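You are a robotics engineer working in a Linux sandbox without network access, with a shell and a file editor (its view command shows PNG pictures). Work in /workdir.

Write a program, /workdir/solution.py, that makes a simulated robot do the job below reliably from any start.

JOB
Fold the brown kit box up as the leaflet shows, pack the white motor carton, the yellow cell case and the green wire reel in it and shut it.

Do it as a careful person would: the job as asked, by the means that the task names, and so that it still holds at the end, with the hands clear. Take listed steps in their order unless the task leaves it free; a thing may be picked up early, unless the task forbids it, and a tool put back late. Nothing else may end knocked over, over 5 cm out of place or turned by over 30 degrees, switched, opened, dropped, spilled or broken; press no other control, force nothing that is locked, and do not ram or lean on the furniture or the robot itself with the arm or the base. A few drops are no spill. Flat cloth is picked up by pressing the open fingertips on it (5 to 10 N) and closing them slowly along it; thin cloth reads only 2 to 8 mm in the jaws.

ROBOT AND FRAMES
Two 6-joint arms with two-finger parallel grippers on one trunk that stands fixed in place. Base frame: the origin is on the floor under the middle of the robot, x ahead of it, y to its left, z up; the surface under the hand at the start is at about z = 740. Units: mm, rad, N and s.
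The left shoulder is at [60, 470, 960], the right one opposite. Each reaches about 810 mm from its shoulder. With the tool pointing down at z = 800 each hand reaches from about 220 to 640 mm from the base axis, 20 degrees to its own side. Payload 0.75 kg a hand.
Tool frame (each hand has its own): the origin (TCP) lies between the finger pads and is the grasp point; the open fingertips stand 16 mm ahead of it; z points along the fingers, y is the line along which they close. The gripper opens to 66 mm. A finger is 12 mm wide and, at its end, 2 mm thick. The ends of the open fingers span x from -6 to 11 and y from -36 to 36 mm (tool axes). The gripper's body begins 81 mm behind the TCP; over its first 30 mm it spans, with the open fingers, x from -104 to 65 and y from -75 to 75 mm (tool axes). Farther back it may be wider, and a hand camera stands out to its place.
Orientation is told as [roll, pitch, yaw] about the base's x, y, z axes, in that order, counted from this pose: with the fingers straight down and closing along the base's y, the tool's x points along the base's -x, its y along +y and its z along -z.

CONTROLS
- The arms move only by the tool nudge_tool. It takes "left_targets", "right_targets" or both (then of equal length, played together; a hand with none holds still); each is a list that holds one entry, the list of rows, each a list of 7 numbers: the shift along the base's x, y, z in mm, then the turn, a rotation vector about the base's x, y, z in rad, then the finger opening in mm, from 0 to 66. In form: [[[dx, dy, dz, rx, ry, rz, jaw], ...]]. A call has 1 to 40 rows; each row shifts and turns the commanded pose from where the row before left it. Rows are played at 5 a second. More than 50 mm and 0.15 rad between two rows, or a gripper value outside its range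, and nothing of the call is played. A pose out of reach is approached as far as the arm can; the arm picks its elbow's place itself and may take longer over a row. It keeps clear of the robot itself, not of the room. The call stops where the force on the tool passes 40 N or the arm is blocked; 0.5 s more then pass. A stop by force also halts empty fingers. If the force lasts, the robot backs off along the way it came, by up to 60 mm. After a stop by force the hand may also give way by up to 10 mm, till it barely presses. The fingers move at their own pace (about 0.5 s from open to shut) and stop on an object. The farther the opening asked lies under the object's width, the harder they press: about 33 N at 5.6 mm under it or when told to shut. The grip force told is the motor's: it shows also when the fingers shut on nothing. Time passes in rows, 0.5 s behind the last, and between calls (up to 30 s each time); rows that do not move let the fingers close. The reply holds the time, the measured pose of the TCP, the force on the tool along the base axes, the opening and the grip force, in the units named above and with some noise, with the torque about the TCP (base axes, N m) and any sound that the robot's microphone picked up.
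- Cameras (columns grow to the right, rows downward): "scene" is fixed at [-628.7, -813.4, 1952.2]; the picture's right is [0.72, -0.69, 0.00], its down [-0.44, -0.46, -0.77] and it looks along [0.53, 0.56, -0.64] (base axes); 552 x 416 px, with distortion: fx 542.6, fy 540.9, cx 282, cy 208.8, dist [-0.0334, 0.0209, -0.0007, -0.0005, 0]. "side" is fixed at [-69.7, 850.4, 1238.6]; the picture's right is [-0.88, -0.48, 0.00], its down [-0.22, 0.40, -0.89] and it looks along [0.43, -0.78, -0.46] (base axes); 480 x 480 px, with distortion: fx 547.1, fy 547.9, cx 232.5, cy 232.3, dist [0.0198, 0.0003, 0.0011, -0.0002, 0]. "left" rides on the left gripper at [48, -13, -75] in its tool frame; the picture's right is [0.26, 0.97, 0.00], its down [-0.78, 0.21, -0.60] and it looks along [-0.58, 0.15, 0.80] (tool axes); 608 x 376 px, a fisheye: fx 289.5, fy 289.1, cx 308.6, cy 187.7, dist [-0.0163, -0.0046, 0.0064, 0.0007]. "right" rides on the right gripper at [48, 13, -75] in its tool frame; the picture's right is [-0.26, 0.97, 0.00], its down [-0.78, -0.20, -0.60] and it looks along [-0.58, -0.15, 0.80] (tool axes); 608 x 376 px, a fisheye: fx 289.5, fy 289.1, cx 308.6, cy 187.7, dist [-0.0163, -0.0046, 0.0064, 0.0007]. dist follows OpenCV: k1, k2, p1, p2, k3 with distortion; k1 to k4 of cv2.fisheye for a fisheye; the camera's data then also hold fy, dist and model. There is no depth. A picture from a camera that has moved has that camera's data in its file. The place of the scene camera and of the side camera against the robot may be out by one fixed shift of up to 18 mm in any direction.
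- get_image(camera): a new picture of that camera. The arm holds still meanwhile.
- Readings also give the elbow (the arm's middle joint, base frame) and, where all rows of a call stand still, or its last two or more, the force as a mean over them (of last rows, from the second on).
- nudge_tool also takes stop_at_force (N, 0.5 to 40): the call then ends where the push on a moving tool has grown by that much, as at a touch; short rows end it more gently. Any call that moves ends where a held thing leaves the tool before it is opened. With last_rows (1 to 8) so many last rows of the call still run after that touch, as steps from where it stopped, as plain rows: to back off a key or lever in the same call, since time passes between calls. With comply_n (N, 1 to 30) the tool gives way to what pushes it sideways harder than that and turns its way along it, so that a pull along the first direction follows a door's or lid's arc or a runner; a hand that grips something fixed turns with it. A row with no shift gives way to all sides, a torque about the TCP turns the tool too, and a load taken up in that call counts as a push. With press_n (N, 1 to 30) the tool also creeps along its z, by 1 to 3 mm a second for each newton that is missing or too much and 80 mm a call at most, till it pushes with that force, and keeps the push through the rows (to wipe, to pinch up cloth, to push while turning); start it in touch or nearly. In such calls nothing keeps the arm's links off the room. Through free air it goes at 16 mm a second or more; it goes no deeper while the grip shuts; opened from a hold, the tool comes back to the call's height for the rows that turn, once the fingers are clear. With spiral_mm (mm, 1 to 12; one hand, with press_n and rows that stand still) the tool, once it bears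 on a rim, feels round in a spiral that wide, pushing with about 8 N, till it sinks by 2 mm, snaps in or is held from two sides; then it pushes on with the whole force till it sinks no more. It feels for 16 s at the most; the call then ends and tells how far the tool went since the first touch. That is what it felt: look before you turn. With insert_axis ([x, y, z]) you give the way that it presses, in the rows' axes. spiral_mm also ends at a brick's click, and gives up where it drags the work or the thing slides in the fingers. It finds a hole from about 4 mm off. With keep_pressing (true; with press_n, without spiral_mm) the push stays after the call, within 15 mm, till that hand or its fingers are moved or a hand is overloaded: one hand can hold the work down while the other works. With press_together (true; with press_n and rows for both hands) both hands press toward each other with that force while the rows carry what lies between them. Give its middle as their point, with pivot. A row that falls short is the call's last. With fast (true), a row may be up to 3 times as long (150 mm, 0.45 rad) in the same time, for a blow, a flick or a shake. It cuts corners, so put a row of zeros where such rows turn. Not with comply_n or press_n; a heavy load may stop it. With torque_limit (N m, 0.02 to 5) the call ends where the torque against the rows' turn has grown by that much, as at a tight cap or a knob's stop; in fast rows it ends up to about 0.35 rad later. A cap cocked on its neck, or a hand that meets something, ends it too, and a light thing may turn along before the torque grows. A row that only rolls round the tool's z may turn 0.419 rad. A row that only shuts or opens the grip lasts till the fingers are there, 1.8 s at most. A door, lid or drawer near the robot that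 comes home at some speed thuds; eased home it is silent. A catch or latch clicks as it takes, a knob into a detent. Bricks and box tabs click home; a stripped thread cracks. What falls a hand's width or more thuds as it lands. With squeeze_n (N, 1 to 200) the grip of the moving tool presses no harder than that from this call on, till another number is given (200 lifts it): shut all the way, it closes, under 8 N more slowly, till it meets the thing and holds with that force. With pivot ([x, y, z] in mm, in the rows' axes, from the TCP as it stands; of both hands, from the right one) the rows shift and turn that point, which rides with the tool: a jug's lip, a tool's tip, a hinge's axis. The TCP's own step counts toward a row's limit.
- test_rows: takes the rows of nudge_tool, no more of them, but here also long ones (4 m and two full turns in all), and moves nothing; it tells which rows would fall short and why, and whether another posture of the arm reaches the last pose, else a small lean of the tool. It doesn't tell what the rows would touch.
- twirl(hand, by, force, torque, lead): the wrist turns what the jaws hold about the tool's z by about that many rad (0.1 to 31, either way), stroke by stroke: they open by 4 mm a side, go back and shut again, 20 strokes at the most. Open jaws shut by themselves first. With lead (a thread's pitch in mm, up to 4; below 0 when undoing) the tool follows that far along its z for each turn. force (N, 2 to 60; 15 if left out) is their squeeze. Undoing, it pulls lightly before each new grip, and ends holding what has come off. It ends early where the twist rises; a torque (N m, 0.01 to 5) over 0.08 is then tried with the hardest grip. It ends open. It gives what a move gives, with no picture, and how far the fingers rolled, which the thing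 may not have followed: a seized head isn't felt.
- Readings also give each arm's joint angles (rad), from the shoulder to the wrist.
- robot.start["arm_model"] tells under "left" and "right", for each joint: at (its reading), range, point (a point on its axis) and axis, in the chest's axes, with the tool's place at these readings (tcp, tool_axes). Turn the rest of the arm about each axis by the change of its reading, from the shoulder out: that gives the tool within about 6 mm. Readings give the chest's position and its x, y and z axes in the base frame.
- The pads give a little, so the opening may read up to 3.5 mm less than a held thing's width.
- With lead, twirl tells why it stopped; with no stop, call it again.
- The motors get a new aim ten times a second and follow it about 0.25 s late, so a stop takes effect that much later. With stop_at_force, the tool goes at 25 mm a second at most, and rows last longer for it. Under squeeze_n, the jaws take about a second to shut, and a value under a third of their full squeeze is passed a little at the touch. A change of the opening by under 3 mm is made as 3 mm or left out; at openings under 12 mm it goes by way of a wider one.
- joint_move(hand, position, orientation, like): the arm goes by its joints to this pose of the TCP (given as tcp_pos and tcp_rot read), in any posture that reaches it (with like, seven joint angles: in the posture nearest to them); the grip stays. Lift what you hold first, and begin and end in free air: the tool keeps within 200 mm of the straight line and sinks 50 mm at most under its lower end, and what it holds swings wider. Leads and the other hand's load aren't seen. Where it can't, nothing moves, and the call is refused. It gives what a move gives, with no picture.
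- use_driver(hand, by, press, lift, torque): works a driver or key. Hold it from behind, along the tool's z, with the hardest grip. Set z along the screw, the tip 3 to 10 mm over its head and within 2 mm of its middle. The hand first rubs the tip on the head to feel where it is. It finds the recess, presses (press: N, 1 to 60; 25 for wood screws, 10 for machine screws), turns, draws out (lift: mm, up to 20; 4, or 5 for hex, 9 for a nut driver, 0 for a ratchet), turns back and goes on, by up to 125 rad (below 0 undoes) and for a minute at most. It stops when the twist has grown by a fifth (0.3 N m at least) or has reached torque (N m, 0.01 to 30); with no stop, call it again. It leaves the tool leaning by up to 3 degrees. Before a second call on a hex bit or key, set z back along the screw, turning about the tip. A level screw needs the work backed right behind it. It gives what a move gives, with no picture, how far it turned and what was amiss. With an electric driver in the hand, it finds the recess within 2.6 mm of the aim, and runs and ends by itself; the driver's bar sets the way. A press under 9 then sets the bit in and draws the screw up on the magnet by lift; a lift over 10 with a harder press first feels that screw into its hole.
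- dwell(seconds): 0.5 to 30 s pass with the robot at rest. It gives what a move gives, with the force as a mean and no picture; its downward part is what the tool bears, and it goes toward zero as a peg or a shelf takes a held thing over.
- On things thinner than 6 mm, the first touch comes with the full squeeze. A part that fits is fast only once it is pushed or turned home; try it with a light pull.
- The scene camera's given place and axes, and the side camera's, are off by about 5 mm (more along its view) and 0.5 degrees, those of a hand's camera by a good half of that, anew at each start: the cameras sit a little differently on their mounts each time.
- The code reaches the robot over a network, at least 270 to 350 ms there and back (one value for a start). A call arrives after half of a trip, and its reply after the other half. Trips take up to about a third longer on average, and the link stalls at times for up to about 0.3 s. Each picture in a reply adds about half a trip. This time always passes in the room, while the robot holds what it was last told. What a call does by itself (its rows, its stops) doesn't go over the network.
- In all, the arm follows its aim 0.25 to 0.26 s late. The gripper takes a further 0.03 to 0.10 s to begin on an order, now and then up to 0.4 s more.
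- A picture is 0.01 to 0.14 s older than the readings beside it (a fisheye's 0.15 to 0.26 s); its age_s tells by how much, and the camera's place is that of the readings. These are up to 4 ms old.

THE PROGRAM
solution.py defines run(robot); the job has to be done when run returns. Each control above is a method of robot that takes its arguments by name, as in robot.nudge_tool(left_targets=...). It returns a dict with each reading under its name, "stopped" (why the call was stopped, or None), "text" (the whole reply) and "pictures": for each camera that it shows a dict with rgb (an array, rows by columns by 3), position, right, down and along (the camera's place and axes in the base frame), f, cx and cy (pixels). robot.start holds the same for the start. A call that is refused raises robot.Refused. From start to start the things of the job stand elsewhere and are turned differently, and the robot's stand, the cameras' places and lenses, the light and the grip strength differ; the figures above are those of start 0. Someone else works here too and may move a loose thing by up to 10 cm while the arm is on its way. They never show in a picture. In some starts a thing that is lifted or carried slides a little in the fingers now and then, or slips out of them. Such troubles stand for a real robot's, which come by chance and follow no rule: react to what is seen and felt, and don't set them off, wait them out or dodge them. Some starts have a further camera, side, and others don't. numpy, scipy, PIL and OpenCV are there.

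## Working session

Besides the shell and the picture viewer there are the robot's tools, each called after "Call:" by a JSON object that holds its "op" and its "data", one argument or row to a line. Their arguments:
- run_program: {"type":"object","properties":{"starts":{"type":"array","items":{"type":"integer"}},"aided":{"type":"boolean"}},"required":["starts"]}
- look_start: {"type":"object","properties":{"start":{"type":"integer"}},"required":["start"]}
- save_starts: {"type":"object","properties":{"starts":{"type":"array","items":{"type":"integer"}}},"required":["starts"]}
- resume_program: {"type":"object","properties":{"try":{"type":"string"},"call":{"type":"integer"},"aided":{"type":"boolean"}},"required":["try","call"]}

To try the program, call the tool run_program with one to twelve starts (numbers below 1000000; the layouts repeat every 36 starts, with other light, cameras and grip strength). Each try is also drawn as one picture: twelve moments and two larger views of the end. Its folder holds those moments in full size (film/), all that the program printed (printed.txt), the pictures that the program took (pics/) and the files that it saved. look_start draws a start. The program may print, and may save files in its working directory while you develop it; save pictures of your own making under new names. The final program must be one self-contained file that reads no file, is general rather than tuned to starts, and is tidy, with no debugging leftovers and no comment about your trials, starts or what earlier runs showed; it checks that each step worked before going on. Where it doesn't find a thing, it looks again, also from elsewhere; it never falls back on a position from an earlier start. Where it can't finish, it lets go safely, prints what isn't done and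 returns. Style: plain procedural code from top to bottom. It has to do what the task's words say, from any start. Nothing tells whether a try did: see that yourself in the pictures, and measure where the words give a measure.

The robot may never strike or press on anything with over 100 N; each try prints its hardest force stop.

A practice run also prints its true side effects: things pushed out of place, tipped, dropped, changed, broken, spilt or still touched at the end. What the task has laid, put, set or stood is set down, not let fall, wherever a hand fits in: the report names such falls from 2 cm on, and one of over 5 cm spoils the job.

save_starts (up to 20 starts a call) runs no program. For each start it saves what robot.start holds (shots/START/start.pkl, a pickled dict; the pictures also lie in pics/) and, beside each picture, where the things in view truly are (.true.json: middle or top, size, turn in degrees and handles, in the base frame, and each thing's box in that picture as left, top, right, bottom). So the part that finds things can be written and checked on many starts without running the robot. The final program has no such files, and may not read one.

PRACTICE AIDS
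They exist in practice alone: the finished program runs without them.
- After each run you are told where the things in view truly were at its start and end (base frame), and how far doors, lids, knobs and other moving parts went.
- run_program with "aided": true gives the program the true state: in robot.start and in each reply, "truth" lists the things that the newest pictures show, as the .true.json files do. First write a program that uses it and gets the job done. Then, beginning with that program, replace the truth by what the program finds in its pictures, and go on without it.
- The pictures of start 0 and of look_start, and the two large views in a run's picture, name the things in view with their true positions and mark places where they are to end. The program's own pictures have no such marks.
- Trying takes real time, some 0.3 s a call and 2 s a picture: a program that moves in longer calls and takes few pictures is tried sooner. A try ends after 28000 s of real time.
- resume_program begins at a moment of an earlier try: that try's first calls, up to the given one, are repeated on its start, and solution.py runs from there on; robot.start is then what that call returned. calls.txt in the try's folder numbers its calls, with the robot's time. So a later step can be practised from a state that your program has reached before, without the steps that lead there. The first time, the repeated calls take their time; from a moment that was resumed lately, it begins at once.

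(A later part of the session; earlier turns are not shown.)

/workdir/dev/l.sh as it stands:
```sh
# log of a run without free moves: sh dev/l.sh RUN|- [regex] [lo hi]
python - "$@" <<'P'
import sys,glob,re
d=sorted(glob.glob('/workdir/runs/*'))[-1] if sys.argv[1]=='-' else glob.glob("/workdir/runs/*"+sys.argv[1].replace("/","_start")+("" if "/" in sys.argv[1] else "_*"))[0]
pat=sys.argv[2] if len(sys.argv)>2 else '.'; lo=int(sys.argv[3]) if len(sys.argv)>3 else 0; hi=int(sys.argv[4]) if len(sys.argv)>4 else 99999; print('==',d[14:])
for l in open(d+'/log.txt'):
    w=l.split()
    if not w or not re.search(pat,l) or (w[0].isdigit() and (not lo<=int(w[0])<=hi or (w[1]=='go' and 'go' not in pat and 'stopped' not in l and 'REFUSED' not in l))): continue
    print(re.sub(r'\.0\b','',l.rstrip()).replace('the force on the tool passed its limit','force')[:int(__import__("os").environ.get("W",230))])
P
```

Call:
{"op": "run_program", "data": {
  "starts": [72,73,74,75,76,77,78,79,80,81]
}}

```text
start 72: the program ran to its end; ended at 1215 s after 624 calls; force stops 1, the hardest at 40 N; side effects: none; picture: runs/141_start72/film.png
truly, at the start (base frame, mm): brown kit box middle [279.0, 133.0, 741.0], turned 180.0 degrees; white motor carton middle [361.0, 479.0, 755.0], turned -155.0 degrees; brown kit box inside top [279.0, 131.0, 743.0], turned 180.0 degrees; yellow cell case middle [301.0, -301.0, 751.0], turned -146.0 degrees; green wire reel middle [394.0, 368.0, 754.0], turned -99.0 degrees; brown kit box inner wall middle [279.0, 304.0, 741.0], turned to 0.0 degrees (shut 90.0, open 0.0); brown kit box back wall middle [279.0, 16.0, 741.0], turned to -0.0 degrees (shut 90.0, open 0.0); brown kit box wall top middle [279.0, 277.0, 741.0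], turned to -0.0 degrees (shut 90.0, open 0.0); brown kit box lid middle [278.0, -95.0, 741.0], turned to 0.0 degrees (shut 90.0, open 0.0); brown kit box left back ear middle [389.0, 17.0, 741.0], turned to 0.0 degrees (shut 90.0, open 0.0); brown kit box right back ear middle [168.0, 17.0, 741.0], turned to 0.0 degrees (shut 90.0, open 0.0); brown kit box left lid wing middle [379.0, -98.0, 741.0], turned to 0.0 degrees (shut 90.0, open 0.0); brown kit box front wall middle [279.0, 249.0, 741.0], turned to -0.0 degrees (shut 90.0, open 0.0); brown kit box right lid wing middle [177.0, -98.0, 741.0], turned to 0.0 degrees (shut 90.0, open 0.0); brown kit box left front ear middle [390.0, 250.0, 741.0], turned to -0.0 degrees (shut 90.0, open 0.0); brown kit box left side middle [390.0, 133.0, 741.0], turned to 0.0 degrees (shut 90.0, open 0.0)
truly, at the end (base frame, mm): brown kit box middle [423.0, -23.0, 741.0], turned 114.0 degrees; white motor carton middle [361.0, 479.0, 755.0], turned -155.0 degrees; brown kit box inside top [421.0, -24.0, 743.0], turned 114.0 degrees; yellow cell case middle [304.0, -392.0, 751.0], turned -150.0 degrees; green wire reel middle [432.0, 394.0, 754.0], turned -81.0 degrees; brown kit box left lid wing middle [301.0, -186.0, 850.0], turned to 0.2 degrees (shut 90.0, open 0.0); brown kit box lid flap middle [218.0, -112.0, 940.0], turned to 24.2 degrees (shut 90.0, open 0.0); brown kit box lid middle [263.0, -93.0, 847.0], turned to 16.6 degrees (shut 90.0, open 0.0); brown kit box left back ear middle [365.0, -112.0, 765.0], turned to 88.3 degrees (shut 90.0, open 0.0); brown kit box left side middle [457.0, -102.0, 766.0], turned to 91.4 degrees (shut 90.0, open 0.0); brown kit box right side middle [388.0, 56.0, 766.0], turned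 to 90.3 degrees (shut 90.0, open 0.0); brown kit box back wall middle [322.0, -67.0, 758.0], turned to 41.0 degrees (shut 90.0, open 0.0); brown kit box right lid wing middle [240.0, -7.0, 859.0], turned to 73.1 degrees (shut 90.0, open 0.0); brown kit box wall top middle [504.0, 12.0, 791.0], turned to 89.5 degrees (shut 90.0, open 0.0); brown kit box left front ear middle [527.0, -40.0, 765.0], turned to 89.6 degrees (shut 90.0, open 0.0); brown kit box right back ear middle [317.0, -5.0, 766.0], turned to 87.4 degrees (shut 90.0, open 0.0)
truly, parts that move: brown kit box inner wall turns from 90 (shut) to 0 (open) degrees: 0 at the start, 0 to 140.7 on the way, 89.6 at the end; brown kit box back wall turns from 90 (shut) to 0 (open) degrees: -0 at the start, -2.4 to 44.6 on the way, 41 at the end; brown kit box wall top turns from 90 (shut) to 0 (open) degrees: -0 at the start, -0 to 92.5 on the way, 89.5 at the end; brown kit box lid turns from 90 (shut) to 0 (open) degrees: 0 at the start, -1.2 to 38.2 on the way, 16.6 at the end; brown kit box left back ear turns from 90 (shut) to 0 (open) degrees: 0 at the start, -75.7 to 155.4 on the way, 88.3 at the end; brown kit box right back ear turns from 90 (shut) to 0 (open) degrees: 0 at the start, -74.6 to 154 on the way, 87.4 at the end; brown kit box left lid wing turns from 90 (shut) to 0 (open) degrees: 0 at the start, -0.4 to 0.3 on the way, 0.2 at the end; brown kit box front wall turns from 90 (shut) to 0 (open) degrees: -0 at the start, -6.7 to 90.7 on the way, 89.4 at the end
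moving the wire reel aside: the wire reel is not in the fingers
pressing the tabs home: stopped in row 3 (right hand): the force on the tool passed its limit at 40 N (the readings are from after the stop); the commanded pose is now the measured one
Not done: folding the flap did not work.

start 73: the program ran to its end; ended at 1262 s after 635 calls; force stops 0; side effects: none; picture: runs/141_start73/film.png
truly, at the start (base frame, mm): brown kit box middle [446.0, 82.0, 741.0], turned 168.0 degrees; white motor carton middle [637.0, 466.0, 755.0], turned 142.0 degrees; brown kit box inside top [446.0, 80.0, 743.0], turned 168.0 degrees; yellow cell case middle [535.0, -374.0, 751.0], turned -113.0 degrees; green wire reel middle [513.0, 460.0, 754.0], turned 64.0 degrees; brown kit box right back ear middle [313.0, -8.0, 741.0], turned to 0.0 degrees (shut 90.0, open 0.0); brown kit box back wall middle [421.0, -32.0, 741.0], turned to -0.0 degrees (shut 90.0, open 0.0); brown kit box right front ear middle [362.0, 220.0, 741.0], turned to -0.0 degrees (shut 90.0, open 0.0); brown kit box inner wall middle [482.0, 249.0, 741.0], turned to 0.0 degrees (shut 90.0, open 0.0); brown kit box right lid wing middle [298.0, -122.0, 741.0], turned to 0.0 degrees (shut 90.0, open 0.0); brown kit box lid middle [398.0, -140.0, 741.0], turned to 0.0 degrees (shut 90.0, open 0.0); brown kit box wall top middle [477.0, 223.0, 741.0], turned to -0.0 degrees (shut 90.0, open 0.0); brown kit box front wall middle [471.0, 195.0, 741.0], turned to -0.0 degrees (shut 90.0, open 0.0); brown kit box right side middle [337.0, 105.0, 741.0], turned to 0.0 degrees (shut 90.0, open 0.0); brown kit box left back ear middle [530.0, -55.0, 741.0], turned to 0.0 degrees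 (shut 90.0, open 0.0); brown kit box left lid wing middle [496.0, -165.0, 741.0], turned to 0.0 degrees (shut 90.0, open 0.0)
truly, at the end (base frame, mm): brown kit box middle [461.0, 18.0, 741.0], turned 92.0 degrees; white motor carton middle [477.0, 51.0, 758.0], turned -177.0 degrees; brown kit box inside top [459.0, 18.0, 743.0], turned 92.0 degrees; yellow cell case middle [482.0, -14.0, 754.0], turned -179.0 degrees; green wire reel middle [408.0, 16.0, 757.0], turned 66.0 degrees; brown kit box right lid wing middle [456.0, 101.0, 769.0], turned to 88.0 degrees (shut 90.0, open 0.0); brown kit box right side middle [458.0, 104.0, 766.0], turned to 90.5 degrees (shut 90.0, open 0.0); brown kit box left lid wing middle [462.0, -65.0, 769.0], turned to 88.1 degrees (shut 90.0, open 0.0); brown kit box left side middle [464.0, -68.0, 766.0], turned to 91.3 degrees (shut 90.0, open 0.0); brown kit box right back ear middle [370.0, 73.0, 766.0], turned to 89.6 degrees (shut 90.0, open 0.0); brown kit box left back ear middle [375.0, -44.0, 765.0], turned to 89.9 degrees (shut 90.0, open 0.0); brown kit box right front ear middle [547.0, 79.0, 766.0], turned to 89.6 degrees (shut 90.0, open 0.0); brown kit box lid middle [456.0, 18.0, 788.0], turned to 91.7 degrees (shut 90.0, open 0.0); brown kit box left front ear middle [552.0, -35.0, 765.0], turned to 89.6 degrees (shut 90.0, open 0.0); brown kit box back wall middle [370.0, 14.0, 766.0], turned to 89.9 degrees (shut 90.0, open 0.0); brown kit box wall top middle [550.0, 22.0, 791.0], turned to 88.2 degrees (shut 90.0, open 0.0)
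truly, parts that move: brown kit box right back ear turns from 90 (shut) to 0 (open) degrees: 0 at the start, -72.4 to 153.9 on the way, 89.6 at the end; brown kit box back wall turns from 90 (shut) to 0 (open) degrees: -0 at the start, -2.3 to 90.5 on the way, 89.9 at the end; brown kit box right front ear turns from 90 (shut) to 0 (open) degrees: -0 at the start, -72.5 to 154.6 on the way, 89.6 at the end; brown kit box inner wall turns from 90 (shut) to 0 (open) degrees: 0 at the start, 0 to 138.9 on the way, 91 at the end; brown kit box right lid wing turns from 90 (shut) to 0 (open) degrees: 0 at the start, 0 to 129.6 on the way, 88 at the end; brown kit box lid turns from 90 (shut) to 0 (open) degrees: 0 at the start, -1.2 to 91.8 on the way, 91.7 at the end; brown kit box wall top turns from 90 (shut) to 0 (open) degrees: -0 at the start, -0.2 to 92.4 on the way, 88.2 at the end; brown kit box front wall turns from 90 (shut) to 0 (open) degrees: -0 at the start, -5.1 to 90.7 on the way, 89.4 at the end
The box is folded, packed and shut.

start 74: the program ran to its end; ended at 1218 s after 597 calls; force stops 0; side effects: none; picture: runs/141_start74/film.png
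truly, at the start (base frame, mm): brown kit box middle [444.0, 108.0, 741.0], turned 154.0 degrees; white motor carton middle [338.0, 338.0, 755.0], turned -93.0 degrees; brown kit box inside top [443.0, 106.0, 743.0], turned 154.0 degrees; yellow cell case middle [401.0, -481.0, 751.0], turned -117.0 degrees; green wire reel middle [618.0, 366.0, 754.0], turned 153.0 degrees; brown kit box lid middle [344.0, -97.0, 741.0], turned to 0.0 degrees (shut 90.0, open 0.0); brown kit box right lid wing middle [252.0, -55.0, 741.0], turned to 0.0 degrees (shut 90.0, open 0.0); brown kit box left lid wing middle [433.0, -144.0, 741.0], turned to 0.0 degrees (shut 90.0, open 0.0); brown kit box back wall middle [393.0, 3.0, 741.0], turned to -0.0 degrees (shut 90.0, open 0.0); brown kit box lid flap middle [297.0, -192.0, 741.0], turned to 0.0 degrees (shut 90.0, open 0.0); brown kit box right back ear middle [293.0, 52.0, 741.0], turned to 0.0 degrees (shut 90.0, open 0.0); brown kit box left back ear middle [493.0, -45.0, 741.0], turned to 0.0 degrees (shut 90.0, open 0.0); brown kit box right side middle [344.0, 156.0, 741.0], turned to 0.0 degrees (shut 90.0, open 0.0); brown kit box left side middle [544.0, 59.0, 741.0], turned to 0.0 degrees (shut 90.0, open 0.0); brown kit box right front ear middle [396.0, 262.0, 741.0], turned to -0.0 degrees (shut 90.0, open 0.0); brown kit box front wall middle [495.0, 212.0, 741.0], turned to -0.0 degrees (shut 90.0, open 0.0)
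truly, at the end (base frame, mm): brown kit box middle [439.0, -13.0, 741.0], turned 114.0 degrees; white motor carton middle [325.0, 374.0, 755.0], turned -29.0 degrees; brown kit box inside top [437.0, -13.0, 743.0], turned 114.0 degrees; yellow cell case middle [401.0, -481.0, 751.0], turned -117.0 degrees; green wire reel middle [618.0, 366.0, 754.0], turned 153.0 degrees; brown kit box left lid wing middle [312.0, -178.0, 845.0], turned to 0.2 degrees (shut 90.0, open 0.0); brown kit box lid flap middle [225.0, -106.0, 933.0], turned to 27.5 degrees (shut 90.0, open 0.0); brown kit box lid middle [273.0, -85.0, 842.0], turned to 16.4 degrees (shut 90.0, open 0.0); brown kit box left back ear middle [380.0, -102.0, 765.0], turned to 88.4 degrees (shut 90.0, open 0.0); brown kit box left side middle [473.0, -92.0, 766.0], turned to 91.3 degrees (shut 90.0, open 0.0); brown kit box right side middle [404.0, 66.0, 766.0], turned to 91.1 degrees (shut 90.0, open 0.0); brown kit box back wall middle [337.0, -57.0, 757.0], turned to 38.1 degrees (shut 90.0, open 0.0); brown kit box right front ear middle [497.0, 75.0, 765.0], turned to 89.6 degrees (shut 90.0, open 0.0); brown kit box right lid wing middle [250.0, 1.0, 856.0], turned to 73.3 degrees (shut 90.0, open 0.0); brown kit box left front ear middle [542.0, -29.0, 765.0], turned to 89.6 degrees (shut 90.0, open 0.0); brown kit box wall top middle [520.0, 23.0, 791.0], turned to 86.6 degrees (shut 90.0, open 0.0)
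truly, parts that move: brown kit box lid turns from 90 (shut) to 0 (open) degrees: 0 at the start, -1.2 to 38.8 on the way, 16.4 at the end; brown kit box right lid wing turns from 90 (shut) to 0 (open) degrees: 0 at the start, 0 to 129.1 on the way, 73.3 at the end; brown kit box left lid wing turns from 90 (shut) to 0 (open) degrees: 0 at the start, 0 to 0.3 on the way, 0.2 at the end; brown kit box back wall turns from 90 (shut) to 0 (open) degrees: -0 at the start, -2.2 to 44 on the way, 38.1 at the end; brown kit box lid flap turns from 90 (shut) to 0 (open) degrees: 0 at the start, 0 to 27.8 on the way, 27.5 at the end; brown kit box right back ear turns from 90 (shut) to 0 (open) degrees: 0 at the start, -74.4 to 154.1 on the way, 87.6 at the end; brown kit box left back ear turns from 90 (shut) to 0 (open) degrees: 0 at the start, -76 to 155.6 on the way, 88.4 at the end; brown kit box right side turns from 90 (shut) to 0 (open) degrees: 0 at the start, 0 to 159.7 on the way, 91.1 at the end
Not done: folding the flap did not work.

start 75: the program ran to its end; ended at 1284 s after 678 calls; force stops 0; side effects: none; picture: runs/141_start75/film.png
truly, at the start (base frame, mm): brown kit box middle [480.0, 70.0, 741.0], turned 148.0 degrees; white motor carton middle [461.0, 416.0, 755.0], turned -14.0 degrees; brown kit box inside top [479.0, 69.0, 743.0], turned 148.0 degrees; yellow cell case middle [417.0, -436.0, 751.0], turned -123.0 degrees; green wire reel middle [447.0, 294.0, 754.0], turned 146.0 degrees; brown kit box right lid wing middle [272.0, -72.0, 741.0], turned to 0.0 degrees (shut 90.0, open 0.0); brown kit box lid middle [359.0, -123.0, 741.0], turned to -0.0 degrees (shut 90.0, open 0.0); brown kit box right back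 ear middle [324.0, 31.0, 741.0], turned to 0.0 degrees (shut 90.0, open 0.0); brown kit box back wall middle [418.0, -29.0, 741.0], turned to -0.0 degrees (shut 90.0, open 0.0); brown kit box lid flap middle [303.0, -213.0, 741.0], turned to 0.0 degrees (shut 90.0, open 0.0); brown kit box left lid wing middle [443.0, -179.0, 741.0], turned to 0.0 degrees (shut 90.0, open 0.0); brown kit box right side middle [386.0, 129.0, 741.0], turned to 0.0 degrees (shut 90.0, open 0.0); brown kit box left back ear middle [513.0, -87.0, 741.0], turned to 0.0 degrees (shut 90.0, open 0.0); brown kit box right front ear middle [448.0, 228.0, 741.0], turned to -0.0 degrees (shut 90.0, open 0.0); brown kit box inner wall middle [571.0, 215.0, 741.0], turned to -0.0 degrees (shut 90.0, open 0.0); brown kit box wall top middle [556.0, 192.0, 741.0], turned to -0.0 degrees (shut 90.0, open 0.0)
truly, at the end (base frame, mm): brown kit box middle [476.0, 19.0, 741.0], turned 91.0 degrees; white motor carton middle [495.0, 53.0, 758.0], turned 2.0 degrees; brown kit box inside top [474.0, 19.0, 743.0], turned 91.0 degrees; yellow cell case middle [496.0, -13.0, 754.0], turned -180.0 degrees; green wire reel middle [423.0, 16.0, 757.0], turned -168.0 degrees; brown kit box right lid wing middle [472.0, 102.0, 768.0], turned to 88.0 degrees (shut 90.0, open 0.0); brown kit box right side middle [474.0, 105.0, 766.0], turned to 91.1 degrees (shut 90.0, open 0.0); brown kit box left lid wing middle [476.0, -63.0, 768.0], turned to 88.1 degrees (shut 90.0, open 0.0); brown kit box left side middle [478.0, -66.0, 766.0], turned to 91.3 degrees (shut 90.0, open 0.0); brown kit box right back ear middle [387.0, 76.0, 765.0], turned to 89.7 degrees (shut 90.0, open 0.0); brown kit box left back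 ear middle [389.0, -41.0, 765.0], turned to 89.7 degrees (shut 90.0, open 0.0); brown kit box lid middle [471.0, 19.0, 788.0], turned to 91.8 degrees (shut 90.0, open 0.0); brown kit box right front ear middle [563.0, 78.0, 765.0], turned to 89.6 degrees (shut 90.0, open 0.0); brown kit box back wall middle [385.0, 17.0, 766.0], turned to 90.1 degrees (shut 90.0, open 0.0); brown kit box left front ear middle [566.0, -35.0, 765.0], turned to 89.6 degrees (shut 90.0, open 0.0); brown kit box wall top middle [565.0, 21.0, 790.0], turned to 90.9 degrees (shut 90.0, open 0.0)
truly, parts that move: brown kit box right lid wing turns from 90 (shut) to 0 (open) degrees: 0 at the start, 0 to 129.1 on the way, 88 at the end; brown kit box lid turns from 90 (shut) to 0 (open) degrees: -0 at the start, -1.1 to 91.8 on the way, 91.8 at the end; brown kit box right back ear turns from 90 (shut) to 0 (open) degrees: 0 at the start, -74.8 to 154 on the way, 89.7 at the end; brown kit box back wall turns from 90 (shut) to 0 (open) degrees: -0 at the start, -2.3 to 90.5 on the way, 90.1 at the end; brown kit box lid flap turns from 90 (shut) to 0 (open) degrees: 0 at the start, 0 to 166.5 on the way, 96.7 at the end; brown kit box left lid wing turns from 90 (shut) to 0 (open) degrees: 0 at the start, 0 to 128.3 on the way, 88.1 at the end; brown kit box right side turns from 90 (shut) to 0 (open) degrees: 0 at the start, 0 to 159.8 on the way, 91.1 at the end; brown kit box left back ear turns from 90 (shut) to 0 (open) degrees: 0 at the start, -73 to 156.8 on the way, 89.7 at the end
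The box is folded, packed and shut.

start 76: the program ran to its end; ended at 1412 s after 743 calls; force stops 1, the hardest at 40 N; side effects: none; picture: runs/141_start76/film.png
truly, at the start (base frame, mm): brown kit box middle [450.0, 220.0, 741.0], turned 176.0 degrees; white motor carton middle [588.0, 501.0, 755.0], turned 64.0 degrees; brown kit box inside top [450.0, 218.0, 743.0], turned 176.0 degrees; yellow cell case middle [436.0, -302.0, 751.0], turned 157.0 degrees; green wire reel middle [412.0, 469.0, 754.0], turned 18.0 degrees; brown kit box right front ear middle [348.0, 345.0, 741.0], turned to -0.0 degrees (shut 90.0, open 0.0); brown kit box right lid wing middle [332.0, -3.0, 741.0], turned to 0.0 degrees (shut 90.0, open 0.0); brown kit box inner wall middle [462.0, 391.0, 741.0], turned to 0.0 degrees (shut 90.0, open 0.0); brown kit box wall top middle [460.0, 364.0, 741.0], turned to -0.0 degrees (shut 90.0, open 0.0); brown kit box front wall middle [458.0, 336.0, 741.0], turned to -0.0 degrees (shut 90.0, open 0.0); brown kit box right back ear middle [331.0, 113.0, 741.0], turned to 0.0 degrees (shut 90.0, open 0.0); brown kit box lid middle [433.0, -7.0, 741.0], turned to 0.0 degrees (shut 90.0, open 0.0); brown kit box lid flap middle [425.0, -113.0, 741.0], turned to 0.0 degrees (shut 90.0, open 0.0); brown kit box back wall middle [441.0, 104.0, 741.0], turned to -0.0 degrees (shut 90.0, open 0.0); brown kit box right side middle [339.0, 228.0, 741.0], turned to 0.0 degrees (shut 90.0, open 0.0); brown kit box left front ear middle [569.0, 329.0, 741.0], turned to -0.0 degrees (shut 90.0, open 0.0)
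truly, at the end (base frame, mm): brown kit box middle [438.0, -14.0, 741.0], turned 114.0 degrees; white motor carton middle [588.0, 501.0, 755.0], turned 64.0 degrees; brown kit box inside top [437.0, -14.0, 743.0], turned 114.0 degrees; yellow cell case middle [439.0, -384.0, 751.0], turned -179.0 degrees; green wire reel middle [402.0, 495.0, 754.0], turned 18.0 degrees; brown kit box left lid wing middle [315.0, -181.0, 846.0], turned to 0.4 degrees (shut 90.0, open 0.0); brown kit box lid flap middle [228.0, -110.0, 934.0], turned to 27.2 degrees (shut 90.0, open 0.0); brown kit box lid middle [275.0, -88.0, 843.0], turned to 16.5 degrees (shut 90.0, open 0.0); brown kit box left back ear middle [381.0, -104.0, 765.0], turned to 88.0 degrees (shut 90.0, open 0.0); brown kit box left side middle [474.0, -92.0, 766.0], turned to 91.4 degrees (shut 90.0, open 0.0); brown kit box right side middle [402.0, 65.0, 766.0], turned to 90.4 degrees (shut 90.0, open 0.0); brown kit box back wall middle [337.0, -60.0, 757.0], turned to 38.8 degrees (shut 90.0, open 0.0); brown kit box right front ear middle [495.0, 75.0, 766.0], turned to 89.6 degrees (shut 90.0, open 0.0); brown kit box right lid wing middle [251.0, -3.0, 857.0], turned to 72.9 degrees (shut 90.0, open 0.0); brown kit box left front ear middle [542.0, -29.0, 765.0], turned to 89.6 degrees (shut 90.0, open 0.0); brown kit box wall top middle [519.0, 23.0, 791.0], turned to 85.3 degrees (shut 90.0, open 0.0)
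truly, parts that move: brown kit box right front ear turns from 90 (shut) to 0 (open) degrees: -0 at the start, -77 to 154.4 on the way, 89.6 at the end; brown kit box right lid wing turns from 90 (shut) to 0 (open) degrees: 0 at the start, 0 to 129.2 on the way, 72.9 at the end; brown kit box inner wall turns from 90 (shut) to 0 (open) degrees: 0 at the start, 0 to 140.6 on the way, 93.8 at the end; brown kit box wall top turns from 90 (shut) to 0 (open) degrees: -0 at the start, -0 to 89.8 on the way, 85.3 at the end; brown kit box front wall turns from 90 (shut) to 0 (open) degrees: -0 at the start, -7.8 to 90.7 on the way, 89.4 at the end; brown kit box right back ear turns from 90 (shut) to 0 (open) degrees: 0 at the start, -76.9 to 153.9 on the way, 87.2 at the end; brown kit box lid turns from 90 (shut) to 0 (open) degrees: 0 at the start, -1.1 to 38.9 on the way, 16.5 at the end; brown kit box lid flap turns from 90 (shut) to 0 (open) degrees: 0 at the start, 0 to 28.4 on the way, 27.2 at the end
folding the side+ panel: the side+ panel slipped from the fingers
folding the side+ panel: stopped in row 18 (left hand): the force on the tool passed its limit at 40 N (the readings are from after the stop); the commanded pose is now the measured one
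folding the side+ panel: the side+ panel slipped from the fingers
folding the side+ panel: the side+ panel slipped from the fingers
Not done: folding the flap did not work.

start 77: the program ran to its end; ended at 1234 s after 658 calls; force stops 0; side effects: none; picture: runs/141_start77/film.png
truly, at the start (base frame, mm): brown kit box middle [467.0, 64.0, 741.0], turned 0.0 degrees; white motor carton middle [645.0, 442.0, 755.0], turned 177.0 degrees; brown kit box inside top [467.0, 66.0, 743.0], turned 0.0 degrees; yellow cell case middle [516.0, -276.0, 751.0], turned -17.0 degrees; green wire reel middle [476.0, 453.0, 754.0], turned 57.0 degrees; brown kit box left front ear middle [356.0, -54.0, 741.0], turned to -0.0 degrees (shut 90.0, open 0.0); brown kit box wall top middle [467.0, -80.0, 741.0], turned to -0.0 degrees (shut 90.0, open 0.0); brown kit box front wall middle [467.0, -52.0, 741.0], turned to -0.0 degrees (shut 90.0, open 0.0); brown kit box inner wall middle [467.0, -108.0, 741.0], turned to 0.0 degrees (shut 90.0, open 0.0); brown kit box left side middle [356.0, 64.0, 741.0], turned to 0.0 degrees (shut 90.0, open 0.0); brown kit box left lid wing middle [365.0, 294.0, 741.0], turned to 0.0 degrees (shut 90.0, open 0.0); brown kit box right front ear middle [578.0, -54.0, 741.0], turned to -0.0 degrees (shut 90.0, open 0.0); brown kit box lid flap middle [467.0, 398.0, 741.0], turned to 0.0 degrees (shut 90.0, open 0.0); brown kit box lid middle [467.0, 291.0, 741.0], turned to 0.0 degrees (shut 90.0, open 0.0); brown kit box left back ear middle [356.0, 180.0, 741.0], turned to 0.0 degrees (shut 90.0, open 0.0); brown kit box right side middle [578.0, 64.0, 741.0], turned to 0.0 degrees (shut 90.0, open 0.0)
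truly, at the end (base frame, mm): brown kit box middle [459.0, -17.0, 741.0], turned 89.0 degrees; white motor carton middle [479.0, 15.0, 758.0], turned 179.0 degrees; brown kit box inside top [457.0, -17.0, 743.0], turned 89.0 degrees; yellow cell case middle [474.0, -50.0, 754.0], turned 178.0 degrees; green wire reel middle [405.0, -13.0, 757.0], turned 57.0 degrees; brown kit box left side middle [457.0, -103.0, 766.0], turned to 90.6 degrees (shut 90.0, open 0.0); brown kit box left lid wing middle [455.0, -100.0, 768.0], turned to 88.0 degrees (shut 90.0, open 0.0); brown kit box right lid wing middle [459.0, 66.0, 768.0], turned to 88.1 degrees (shut 90.0, open 0.0); brown kit box right side middle [461.0, 69.0, 766.0], turned to 91.3 degrees (shut 90.0, open 0.0); brown kit box left back ear middle [369.0, -74.0, 766.0], turned to 89.7 degrees (shut 90.0, open 0.0); brown kit box right back ear middle [372.0, 43.0, 765.0], turned to 89.7 degrees (shut 90.0, open 0.0); brown kit box left front ear middle [546.0, -76.0, 766.0], turned to 89.6 degrees (shut 90.0, open 0.0); brown kit box lid middle [454.0, -17.0, 788.0], turned to 91.8 degrees (shut 90.0, open 0.0); brown kit box right front ear middle [549.0, 38.0, 765.0], turned to 89.6 degrees (shut 90.0, open 0.0); brown kit box back wall middle [367.0, -15.0, 766.0], turned to 90.2 degrees (shut 90.0, open 0.0); brown kit box wall top middle [547.0, -19.0, 791.0], turned to 90.3 degrees (shut 90.0, open 0.0)
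truly, parts that move: brown kit box left front ear turns from 90 (shut) to 0 (open) degrees: -0 at the start, -73.8 to 155 on the way, 89.6 at the end; brown kit box wall top turns from 90 (shut) to 0 (open) degrees: -0 at the start, -0 to 93.7 on the way, 90.3 at the end; brown kit box front wall turns from 90 (shut) to 0 (open) degrees: -0 at the start, -4.3 to 90.7 on the way, 89.4 at the end; brown kit box inner wall turns from 90 (shut) to 0 (open) degrees: 0 at the start, 0 to 140.1 on the way, 88.8 at the end; brown kit box left side turns from 90 (shut) to 0 (open) degrees: 0 at the start, 0 to 159.5 on the way, 90.6 at the end; brown kit box left lid wing turns from 90 (shut) to 0 (open) degrees: 0 at the start, 0 to 129.4 on the way, 88 at the end; brown kit box right front ear turns from 90 (shut) to 0 (open) degrees: -0 at the start, -75.8 to 154.7 on the way, 89.6 at the end; brown kit box lid flap turns from 90 (shut) to 0 (open) degrees: 0 at the start, 0 to 165.7 on the way, 96.6 at the end
The box is folded, packed and shut.

start 78: the program ran to its end; ended at 1218 s after 623 calls; force stops 1, the hardest at 40 N; side effects: none; picture: runs/141_start78/film.png
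truly, at the start (base frame, mm): brown kit box middle [385.0, 111.0, 741.0], turned 150.0 degrees; white motor carton middle [320.0, 371.0, 755.0], turned -158.0 degrees; brown kit box inside top [384.0, 110.0, 743.0], turned 150.0 degrees; yellow cell case middle [301.0, -320.0, 751.0], turned -92.0 degrees; green wire reel middle [443.0, 453.0, 754.0], turned -102.0 degrees; brown kit box back wall middle [327.0, 10.0, 741.0], turned to -0.0 degrees (shut 90.0, open 0.0); brown kit box left back ear middle [423.0, -45.0, 741.0], turned to 0.0 degrees (shut 90.0, open 0.0); brown kit box lid middle [271.0, -86.0, 741.0], turned to -0.0 degrees (shut 90.0, open 0.0); brown kit box left lid wing middle [357.0, -139.0, 741.0], turned to 0.0 degrees (shut 90.0, open 0.0); brown kit box right back ear middle [231.0, 66.0, 741.0], turned to 0.0 degrees (shut 90.0, open 0.0); brown kit box left side middle [481.0, 55.0, 741.0], turned to 0.0 degrees (shut 90.0, open 0.0); brown kit box right lid wing middle [182.0, -38.0, 741.0], turned to 0.0 degrees (shut 90.0, open 0.0); brown kit box right front ear middle [348.0, 268.0, 741.0], turned to -0.0 degrees (shut 90.0, open 0.0); brown kit box lid flap middle [218.0, -178.0, 741.0], turned to 0.0 degrees (shut 90.0, open 0.0); brown kit box inner wall middle [471.0, 260.0, 741.0], turned to 0.0 degrees (shut 90.0, open 0.0); brown kit box wall top middle [457.0, 236.0, 741.0], turned to -0.0 degrees (shut 90.0, open 0.0)
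truly, at the end (base frame, mm): brown kit box middle [436.0, -20.0, 741.0], turned 114.0 degrees; white motor carton middle [309.0, 383.0, 755.0], turned 149.0 degrees; brown kit box inside top [434.0, -20.0, 743.0], turned 114.0 degrees; yellow cell case middle [298.0, -388.0, 751.0], turned -151.0 degrees; green wire reel middle [443.0, 453.0, 754.0], turned -102.0 degrees; brown kit box left lid wing middle [314.0, -183.0, 850.0], turned to 0.1 degrees (shut 90.0, open 0.0); brown kit box lid flap middle [231.0, -109.0, 940.0], turned to 25.9 degrees (shut 90.0, open 0.0); brown kit box lid middle [275.0, -90.0, 847.0], turned to 17.2 degrees (shut 90.0, open 0.0); brown kit box left back ear middle [378.0, -109.0, 765.0], turned to 88.9 degrees (shut 90.0, open 0.0); brown kit box left side middle [470.0, -98.0, 766.0], turned to 91.4 degrees (shut 90.0, open 0.0); brown kit box right side middle [401.0, 59.0, 766.0], turned to 90.3 degrees (shut 90.0, open 0.0); brown kit box right front ear middle [494.0, 68.0, 766.0], turned to 89.6 degrees (shut 90.0, open 0.0); brown kit box back wall middle [335.0, -64.0, 758.0], turned to 40.7 degrees (shut 90.0, open 0.0); brown kit box right lid wing middle [253.0, -4.0, 859.0], turned to 72.8 degrees (shut 90.0, open 0.0); brown kit box wall top middle [517.0, 16.0, 791.0], turned to 90.1 degrees (shut 90.0, open 0.0); brown kit box left front ear middle [539.0, -36.0, 765.0], turned to 89.6 degrees (shut 90.0, open 0.0)
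truly, parts that move: brown kit box back wall turns from 90 (shut) to 0 (open) degrees: -0 at the start, -2.3 to 44 on the way, 40.7 at the end; brown kit box left back ear turns from 90 (shut) to 0 (open) degrees: 0 at the start, -73.7 to 156.6 on the way, 88.9 at the end; brown kit box lid turns from 90 (shut) to 0 (open) degrees: -0 at the start, -1.2 to 39.2 on the way, 17.2 at the end; brown kit box left lid wing turns from 90 (shut) to 0 (open) degrees: 0 at the start, 0 to 0.2 on the way, 0.1 at the end; brown kit box right back ear turns from 90 (shut) to 0 (open) degrees: 0 at the start, -74.3 to 154.3 on the way, 87.5 at the end; brown kit box left side turns from 90 (shut) to 0 (open) degrees: 0 at the start, 0 to 159.5 on the way, 91.4 at the end; brown kit box right lid wing turns from 90 (shut) to 0 (open) degrees: 0 at the start, 0 to 128.8 on the way, 72.8 at the end; brown kit box right front ear turns from 90 (shut) to 0 (open) degrees: -0 at the start, -74.3 to 154.5 on the way, 89.6 at the end
folding the side- panel: stopped in row 26 (right hand): the force on the tool passed its limit at 40 N (the readings are from after the stop); the commanded pose is now the measured one
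Not done: folding the flap did not work.

start 79: the program ran to its end; ended at 1305 s after 661 calls; force stops 0; side effects: none; picture: runs/141_start79/film.png
truly, at the start (base frame, mm): brown kit box middle [472.0, 63.0, 741.0], turned 149.0 degrees; white motor carton middle [691.0, 274.0, 755.0], turned -141.0 degrees; brown kit box inside top [471.0, 62.0, 743.0], turned 149.0 degrees; yellow cell case middle [391.0, -355.0, 751.0], turned 157.0 degrees; green wire reel middle [371.0, 304.0, 754.0], turned -40.0 degrees; brown kit box right front ear middle [438.0, 221.0, 741.0], turned to -0.0 degrees (shut 90.0, open 0.0); brown kit box right side middle [377.0, 120.0, 741.0], turned to 0.0 degrees (shut 90.0, open 0.0); brown kit box lid middle [355.0, -132.0, 741.0], turned to 0.0 degrees (shut 90.0, open 0.0); brown kit box right lid wing middle [267.0, -82.0, 741.0], turned to 0.0 degrees (shut 90.0, open 0.0); brown kit box back wall middle [412.0, -37.0, 741.0], turned to -0.0 degrees (shut 90.0, open 0.0); brown kit box right back ear middle [317.0, 21.0, 741.0], turned to 0.0 degrees (shut 90.0, open 0.0); brown kit box left lid wing middle [440.0, -187.0, 741.0], turned to 0.0 degrees (shut 90.0, open 0.0); brown kit box lid flap middle [300.0, -223.0, 741.0], turned to 0.0 degrees (shut 90.0, open 0.0); brown kit box front wall middle [532.0, 163.0, 741.0], turned to -0.0 degrees (shut 90.0, open 0.0); brown kit box wall top middle [547.0, 187.0, 741.0], turned to -0.0 degrees (shut 90.0, open 0.0); brown kit box left back ear middle [508.0, -93.0, 741.0], turned to 0.0 degrees (shut 90.0, open 0.0)
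truly, at the end (base frame, mm): brown kit box middle [435.0, -18.0, 741.0], turned 114.0 degrees; white motor carton middle [691.0, 274.0, 755.0], turned -141.0 degrees; brown kit box inside top [433.0, -19.0, 743.0], turned 114.0 degrees; yellow cell case middle [391.0, -386.0, 751.0], turned 179.0 degrees; green wire reel middle [362.0, 372.0, 754.0], turned -40.0 degrees; brown kit box left lid wing middle [313.0, -181.0, 850.0], turned to 0.1 degrees (shut 90.0, open 0.0); brown kit box lid flap middle [229.0, -108.0, 940.0], turned to 24.0 degrees (shut 90.0, open 0.0); brown kit box lid middle [274.0, -88.0, 847.0], turned to 16.9 degrees (shut 90.0, open 0.0); brown kit box left back ear middle [376.0, -107.0, 765.0], turned to 87.9 degrees (shut 90.0, open 0.0); brown kit box left side middle [469.0, -97.0, 766.0], turned to 91.4 degrees (shut 90.0, open 0.0); brown kit box back wall middle [333.0, -62.0, 758.0], turned to 40.8 degrees (shut 90.0, open 0.0); brown kit box right side middle [400.0, 61.0, 766.0], turned to 90.4 degrees (shut 90.0, open 0.0); brown kit box right front ear middle [493.0, 70.0, 766.0], turned to 89.6 degrees (shut 90.0, open 0.0); brown kit box right lid wing middle [252.0, -2.0, 859.0], turned to 73.3 degrees (shut 90.0, open 0.0); brown kit box left front ear middle [538.0, -35.0, 765.0], turned to 89.6 degrees (shut 90.0, open 0.0); brown kit box wall top middle [516.0, 17.0, 791.0], turned to 90.3 degrees (shut 90.0, open 0.0)
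truly, parts that move: brown kit box right front ear turns from 90 (shut) to 0 (open) degrees: -0 at the start, -72.9 to 154.8 on the way, 89.6 at the end; brown kit box right side turns from 90 (shut) to 0 (open) degrees: 0 at the start, 0 to 159.2 on the way, 90.4 at the end; brown kit box lid turns from 90 (shut) to 0 (open) degrees: 0 at the start, -1.2 to 38.7 on the way, 16.9 at the end; brown kit box right lid wing turns from 90 (shut) to 0 (open) degrees: 0 at the start, 0 to 129.7 on the way, 73.3 at the end; brown kit box back wall turns from 90 (shut) to 0 (open) degrees: -0 at the start, -2.3 to 44 on the way, 40.8 at the end; brown kit box right back ear turns from 90 (shut) to 0 (open) degrees: 0 at the start, -72.9 to 154.3 on the way, 87.6 at the end; brown kit box left lid wing turns from 90 (shut) to 0 (open) degrees: 0 at the start, 0 to 0.2 on the way, 0.1 at the end; brown kit box lid flap turns from 90 (shut) to 0 (open) degrees: 0 at the start, 0 to 24 on the way, 24 at the end
Not done: folding the flap did not work.

start 80: the program ran to its end; ended at 1198 s after 607 calls; force stops 0; side effects: none; picture: runs/141_start80/film.png
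truly, at the start (base frame, mm): brown kit box middle [441.0, 72.0, 741.0], turned 174.0 degrees; white motor carton middle [570.0, 294.0, 755.0], turned 59.0 degrees; brown kit box inside top [441.0, 70.0, 743.0], turned 174.0 degrees; yellow cell case middle [561.0, -455.0, 751.0], turned -21.0 degrees; green wire reel middle [534.0, 426.0, 754.0], turned -53.0 degrees; brown kit box right front ear middle [343.0, 200.0, 741.0], turned to -0.0 degrees (shut 90.0, open 0.0); brown kit box inner wall middle [459.0, 243.0, 741.0], turned to 0.0 degrees (shut 90.0, open 0.0); brown kit box wall top middle [456.0, 215.0, 741.0], turned to -0.0 degrees (shut 90.0, open 0.0); brown kit box right back ear middle [319.0, -32.0, 741.0], turned to 0.0 degrees (shut 90.0, open 0.0); brown kit box front wall middle [453.0, 188.0, 741.0], turned to -0.0 degrees (shut 90.0, open 0.0); brown kit box right lid wing middle [317.0, -147.0, 741.0], turned to 0.0 degrees (shut 90.0, open 0.0); brown kit box back wall middle [429.0, -44.0, 741.0], turned to -0.0 degrees (shut 90.0, open 0.0); brown kit box right side middle [330.0, 83.0, 741.0], turned to 0.0 degrees (shut 90.0, open 0.0); brown kit box lid middle [418.0, -154.0, 741.0], turned to 0.0 degrees (shut 90.0, open 0.0); brown kit box left front ear middle [564.0, 177.0, 741.0], turned to -0.0 degrees (shut 90.0, open 0.0); brown kit box lid flap middle [407.0, -260.0, 741.0], turned to 0.0 degrees (shut 90.0, open 0.0)
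truly, at the end (base frame, mm): brown kit box middle [437.0, -19.0, 741.0], turned 114.0 degrees; white motor carton middle [439.0, 370.0, 755.0], turned 0.0 degrees; brown kit box inside top [435.0, -20.0, 743.0], turned 114.0 degrees; yellow cell case middle [561.0, -455.0, 751.0], turned -21.0 degrees; green wire reel middle [534.0, 426.0, 754.0], turned -53.0 degrees; brown kit box left lid wing middle [316.0, -184.0, 849.0], turned to 0.1 degrees (shut 90.0, open 0.0); brown kit box lid flap middle [232.0, -111.0, 938.0], turned to 28.7 degrees (shut 90.0, open 0.0); brown kit box lid middle [276.0, -91.0, 846.0], turned to 16.1 degrees (shut 90.0, open 0.0); brown kit box left back ear middle [379.0, -109.0, 765.0], turned to 88.0 degrees (shut 90.0, open 0.0); brown kit box left side middle [472.0, -98.0, 766.0], turned to 91.4 degrees (shut 90.0, open 0.0); brown kit box right side middle [402.0, 60.0, 766.0], turned to 90.6 degrees (shut 90.0, open 0.0); brown kit box back wall middle [336.0, -64.0, 758.0], turned to 40.7 degrees (shut 90.0, open 0.0); brown kit box right front ear middle [494.0, 69.0, 766.0], turned to 89.6 degrees (shut 90.0, open 0.0); brown kit box right lid wing middle [253.0, -6.0, 859.0], turned to 73.0 degrees (shut 90.0, open 0.0); brown kit box wall top middle [518.0, 17.0, 791.0], turned to 89.9 degrees (shut 90.0, open 0.0); brown kit box left front ear middle [541.0, -35.0, 765.0], turned to 89.6 degrees (shut 90.0, open 0.0)
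truly, parts that move: brown kit box right front ear turns from 90 (shut) to 0 (open) degrees: -0 at the start, -76.2 to 154.2 on the way, 89.6 at the end; brown kit box inner wall turns from 90 (shut) to 0 (open) degrees: 0 at the start, 0 to 139.6 on the way, 89.2 at the end; brown kit box wall top turns from 90 (shut) to 0 (open) degrees: -0 at the start, -0 to 92.8 on the way, 89.9 at the end; brown kit box right back ear turns from 90 (shut) to 0 (open) degrees: 0 at the start, -76.2 to 154 on the way, 87.3 at the end; brown kit box front wall turns from 90 (shut) to 0 (open) degrees: -0 at the start, -10.7 to 90.7 on the way, 89.4 at the end; brown kit box right lid wing turns from 90 (shut) to 0 (open) degrees: 0 at the start, 0 to 129.2 on the way, 73 at the end; brown kit box back wall turns from 90 (shut) to 0 (open) degrees: -0 at the start, -2.3 to 45.2 on the way, 40.7 at the end; brown kit box right side turns from 90 (shut) to 0 (open) degrees: 0 at the start, 0 to 160.2 on the way, 90.6 at the end
Not done: folding the flap did not work.

start 81: the program ran to its end; ended at 1265 s after 674 calls; force stops 0; side effects: none; picture: runs/141_start81/film.png
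truly, at the start (base frame, mm): brown kit box middle [359.0, 115.0, 741.0], turned -153.0 degrees; white motor carton middle [347.0, 408.0, 755.0], turned 122.0 degrees; brown kit box inside top [360.0, 113.0, 743.0], turned -153.0 degrees; yellow cell case middle [433.0, -281.0, 751.0], turned 0.0 degrees; green wire reel middle [508.0, 380.0, 754.0], turned 45.0 degrees; brown kit box left front ear middle [405.0, 270.0, 741.0], turned to -0.0 degrees (shut 90.0, open 0.0); brown kit box right back ear middle [312.0, -38.0, 741.0], turned to 0.0 degrees (shut 90.0, open 0.0); brown kit box right side middle [260.0, 65.0, 741.0], turned to 0.0 degrees (shut 90.0, open 0.0); brown kit box inner wall middle [281.0, 268.0, 741.0], turned to 0.0 degrees (shut 90.0, open 0.0); brown kit box wall top middle [294.0, 244.0, 741.0], turned to -0.0 degrees (shut 90.0, open 0.0); brown kit box back wall middle [412.0, 11.0, 741.0], turned to -0.0 degrees (shut 90.0, open 0.0); brown kit box front wall middle [306.0, 219.0, 741.0], turned to -0.0 degrees (shut 90.0, open 0.0); brown kit box right lid wing middle [373.0, -136.0, 741.0], turned to 0.0 degrees (shut 90.0, open 0.0); brown kit box lid middle [462.0, -88.0, 741.0], turned to 0.0 degrees (shut 90.0, open 0.0); brown kit box right front ear middle [207.0, 169.0, 741.0], turned to -0.0 degrees (shut 90.0, open 0.0); brown kit box left side middle [458.0, 165.0, 741.0], turned to 0.0 degrees (shut 90.0, open 0.0)
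truly, at the end (base frame, mm): brown kit box middle [463.0, 19.0, 741.0], turned 91.0 degrees; white motor carton middle [481.0, 51.0, 758.0], turned 0.0 degrees; brown kit box inside top [461.0, 19.0, 743.0], turned 91.0 degrees; yellow cell case middle [485.0, -10.0, 754.0], turned -180.0 degrees; green wire reel middle [412.0, 18.0, 757.0], turned 60.0 degrees; brown kit box right lid wing middle [459.0, 102.0, 769.0], turned to 88.0 degrees (shut 90.0, open 0.0); brown kit box right side middle [462.0, 105.0, 766.0], turned to 90.8 degrees (shut 90.0, open 0.0); brown kit box left lid wing middle [461.0, -63.0, 769.0], turned to 88.1 degrees (shut 90.0, open 0.0); brown kit box left side middle [464.0, -67.0, 766.0], turned to 91.2 degrees (shut 90.0, open 0.0); brown kit box right back ear middle [373.0, 77.0, 766.0], turned to 89.6 degrees (shut 90.0, open 0.0); brown kit box left back ear middle [375.0, -40.0, 765.0], turned to 89.9 degrees (shut 90.0, open 0.0); box leaflet middle [678.0, 175.0, 873.0], turned -88.0 degrees; brown kit box lid middle [457.0, 19.0, 788.0], turned to 91.9 degrees (shut 90.0, open 0.0); brown kit box right front ear middle [550.0, 77.0, 766.0], turned to 89.6 degrees (shut 90.0, open 0.0); brown kit box left front ear middle [552.0, -36.0, 765.0], turned to 89.6 degrees (shut 90.0, open 0.0); brown kit box back wall middle [371.0, 18.0, 766.0], turned to 89.8 degrees (shut 90.0, open 0.0)
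truly, parts that move: brown kit box left front ear turns from 90 (shut) to 0 (open) degrees: -0 at the start, -75.9 to 155.7 on the way, 89.6 at the end; brown kit box right back ear turns from 90 (shut) to 0 (open) degrees: 0 at the start, -74.4 to 153.3 on the way, 89.6 at the end; brown kit box right side turns from 90 (shut) to 0 (open) degrees: 0 at the start, 0 to 159.7 on the way, 90.8 at the end; brown kit box inner wall turns from 90 (shut) to 0 (open) degrees: 0 at the start, 0 to 140.5 on the way, 90.7 at the end; brown kit box wall top turns from 90 (shut) to 0 (open) degrees: -0 at the start, -0.3 to 91.8 on the way, 88.4 at the end; brown kit box back wall turns from 90 (shut) to 0 (open) degrees: -0 at the start, -2.2 to 90.5 on the way, 89.8 at the end; brown kit box front wall turns from 90 (shut) to 0 (open) degrees: -0 at the start, -4.2 to 90.7 on the way, 89.4 at the end; brown kit box right lid wing turns from 90 (shut) to 0 (open) degrees: 0 at the start, 0 to 128.9 on the way, 88 at the end
moving the cell case aside: the cell case is not in the fingers
The box is folded, packed and shut.
```

```bash
cd /workdir; cp good_121.py solution.py; ls runs/141_start74 runs/141_start74/film; ls runs/141_start74/pics | tail -30 | tr '\n' ' '; tail -5 runs/141_start74/calls.txt | cut -c1-300; W=200 sh dev/l.sh 140/2 "fold_lid_flap|pinch_wing|LOOK" 427 460
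```

```text
runs/141_start74:
calls.txt
film
film.png
pics
printed.txt
solution.py

runs/141_start74/film:
00_0s.png
01_39s.png
02_65s.png
03_141s.png
04_206s.png
05_290s.png
06_365s.png
07_509s.png
08_715s.png
09_945s.png
10_1048s.png
11_1218s.png
596_right.json 596_right.png 599_left.json 599_left.png 600_right.json 600_right.png 603_left.json 603_left.png 604_right.json 604_right.png 615_left.json 615_left.png 616_right.json 616_right.png 619_left.json 619_left.png 620_right.json 620_right.png 641_left.json 641_left.png 642_right.json 642_right.png 645_left.json 645_left.png 646_right.json 646_right.png 649_left.json 649_left.png 650_right.json 650_right.png 593 1213.7 s get_image
594 1214.3 s test_rows
595 1216.6 s nudge_tool
596 1217.0 s get_image
597 1217.6 s get_image
== 140_start2
427 LOOK ('back', 'wing+') [423.5 -5.7 117] err [-1.8 -5.3 -0.8] front=91/89? top=90/91 inner=90/88? back=41/41 lid=16/16 side+=94/91 fear+=91/90 bear+=90/88 wing+=69/73 side-=92/92 fear-=90/90 bear-=
431 pinch_wing:1179 r [-51.6 178.1 136.8] d[0.4 -0 1] r[-0.5 -0.2 -0.3] F[-1 -1 -0] g1.8
435 fold_lid_flap:1214 l [-27.7 191.7 168.2] d[-1.7 2.9 4] r[-0 0.4 -0.4] F[8 -2 1] g10.3 | r [-51.4 177.9 135.8] d[0.6 -0.2 -0] r[0.1 -0.3 0] F[1 2 1] g1.8
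438 fold_lid_flap:1217 l [-43.9 209.3 233.2] d[0.1 0.5 -0.7] r[-0.1 0.5 0.1] F[0 0 -5] g66
440 fold_lid_flap:1219 r [-146.3 178.4 136.1] d[1.7 0.2 0.3] r[-0 -0.6 -0.2] F[3 5 3] g55.8
442 fold_lid_flap:1221 l [-44.5 211.6 304.8] d[-0.5 2.8 0.9] r[-0.2 0.3 -0.4] F[11 -3 -3] g66
444 fold_lid_flap:1221 r [-147.8 179 203.3] d[0.2 0.9 -2.5] r[0.1 -0.5 0] F[1 -0 -6] g55.8
456 LOOK ('back', 'flap') [426.1 -5.4 116.8] err [-1.6 -5.1 -0.7] front=91/89? top=90/91 inner=90/88? back=41/42 lid=19/17 flap=90/95 side+=94/91 fear+=91/90 bear+=90/88 wing+=71/73 side-=92/92 fear-=
```

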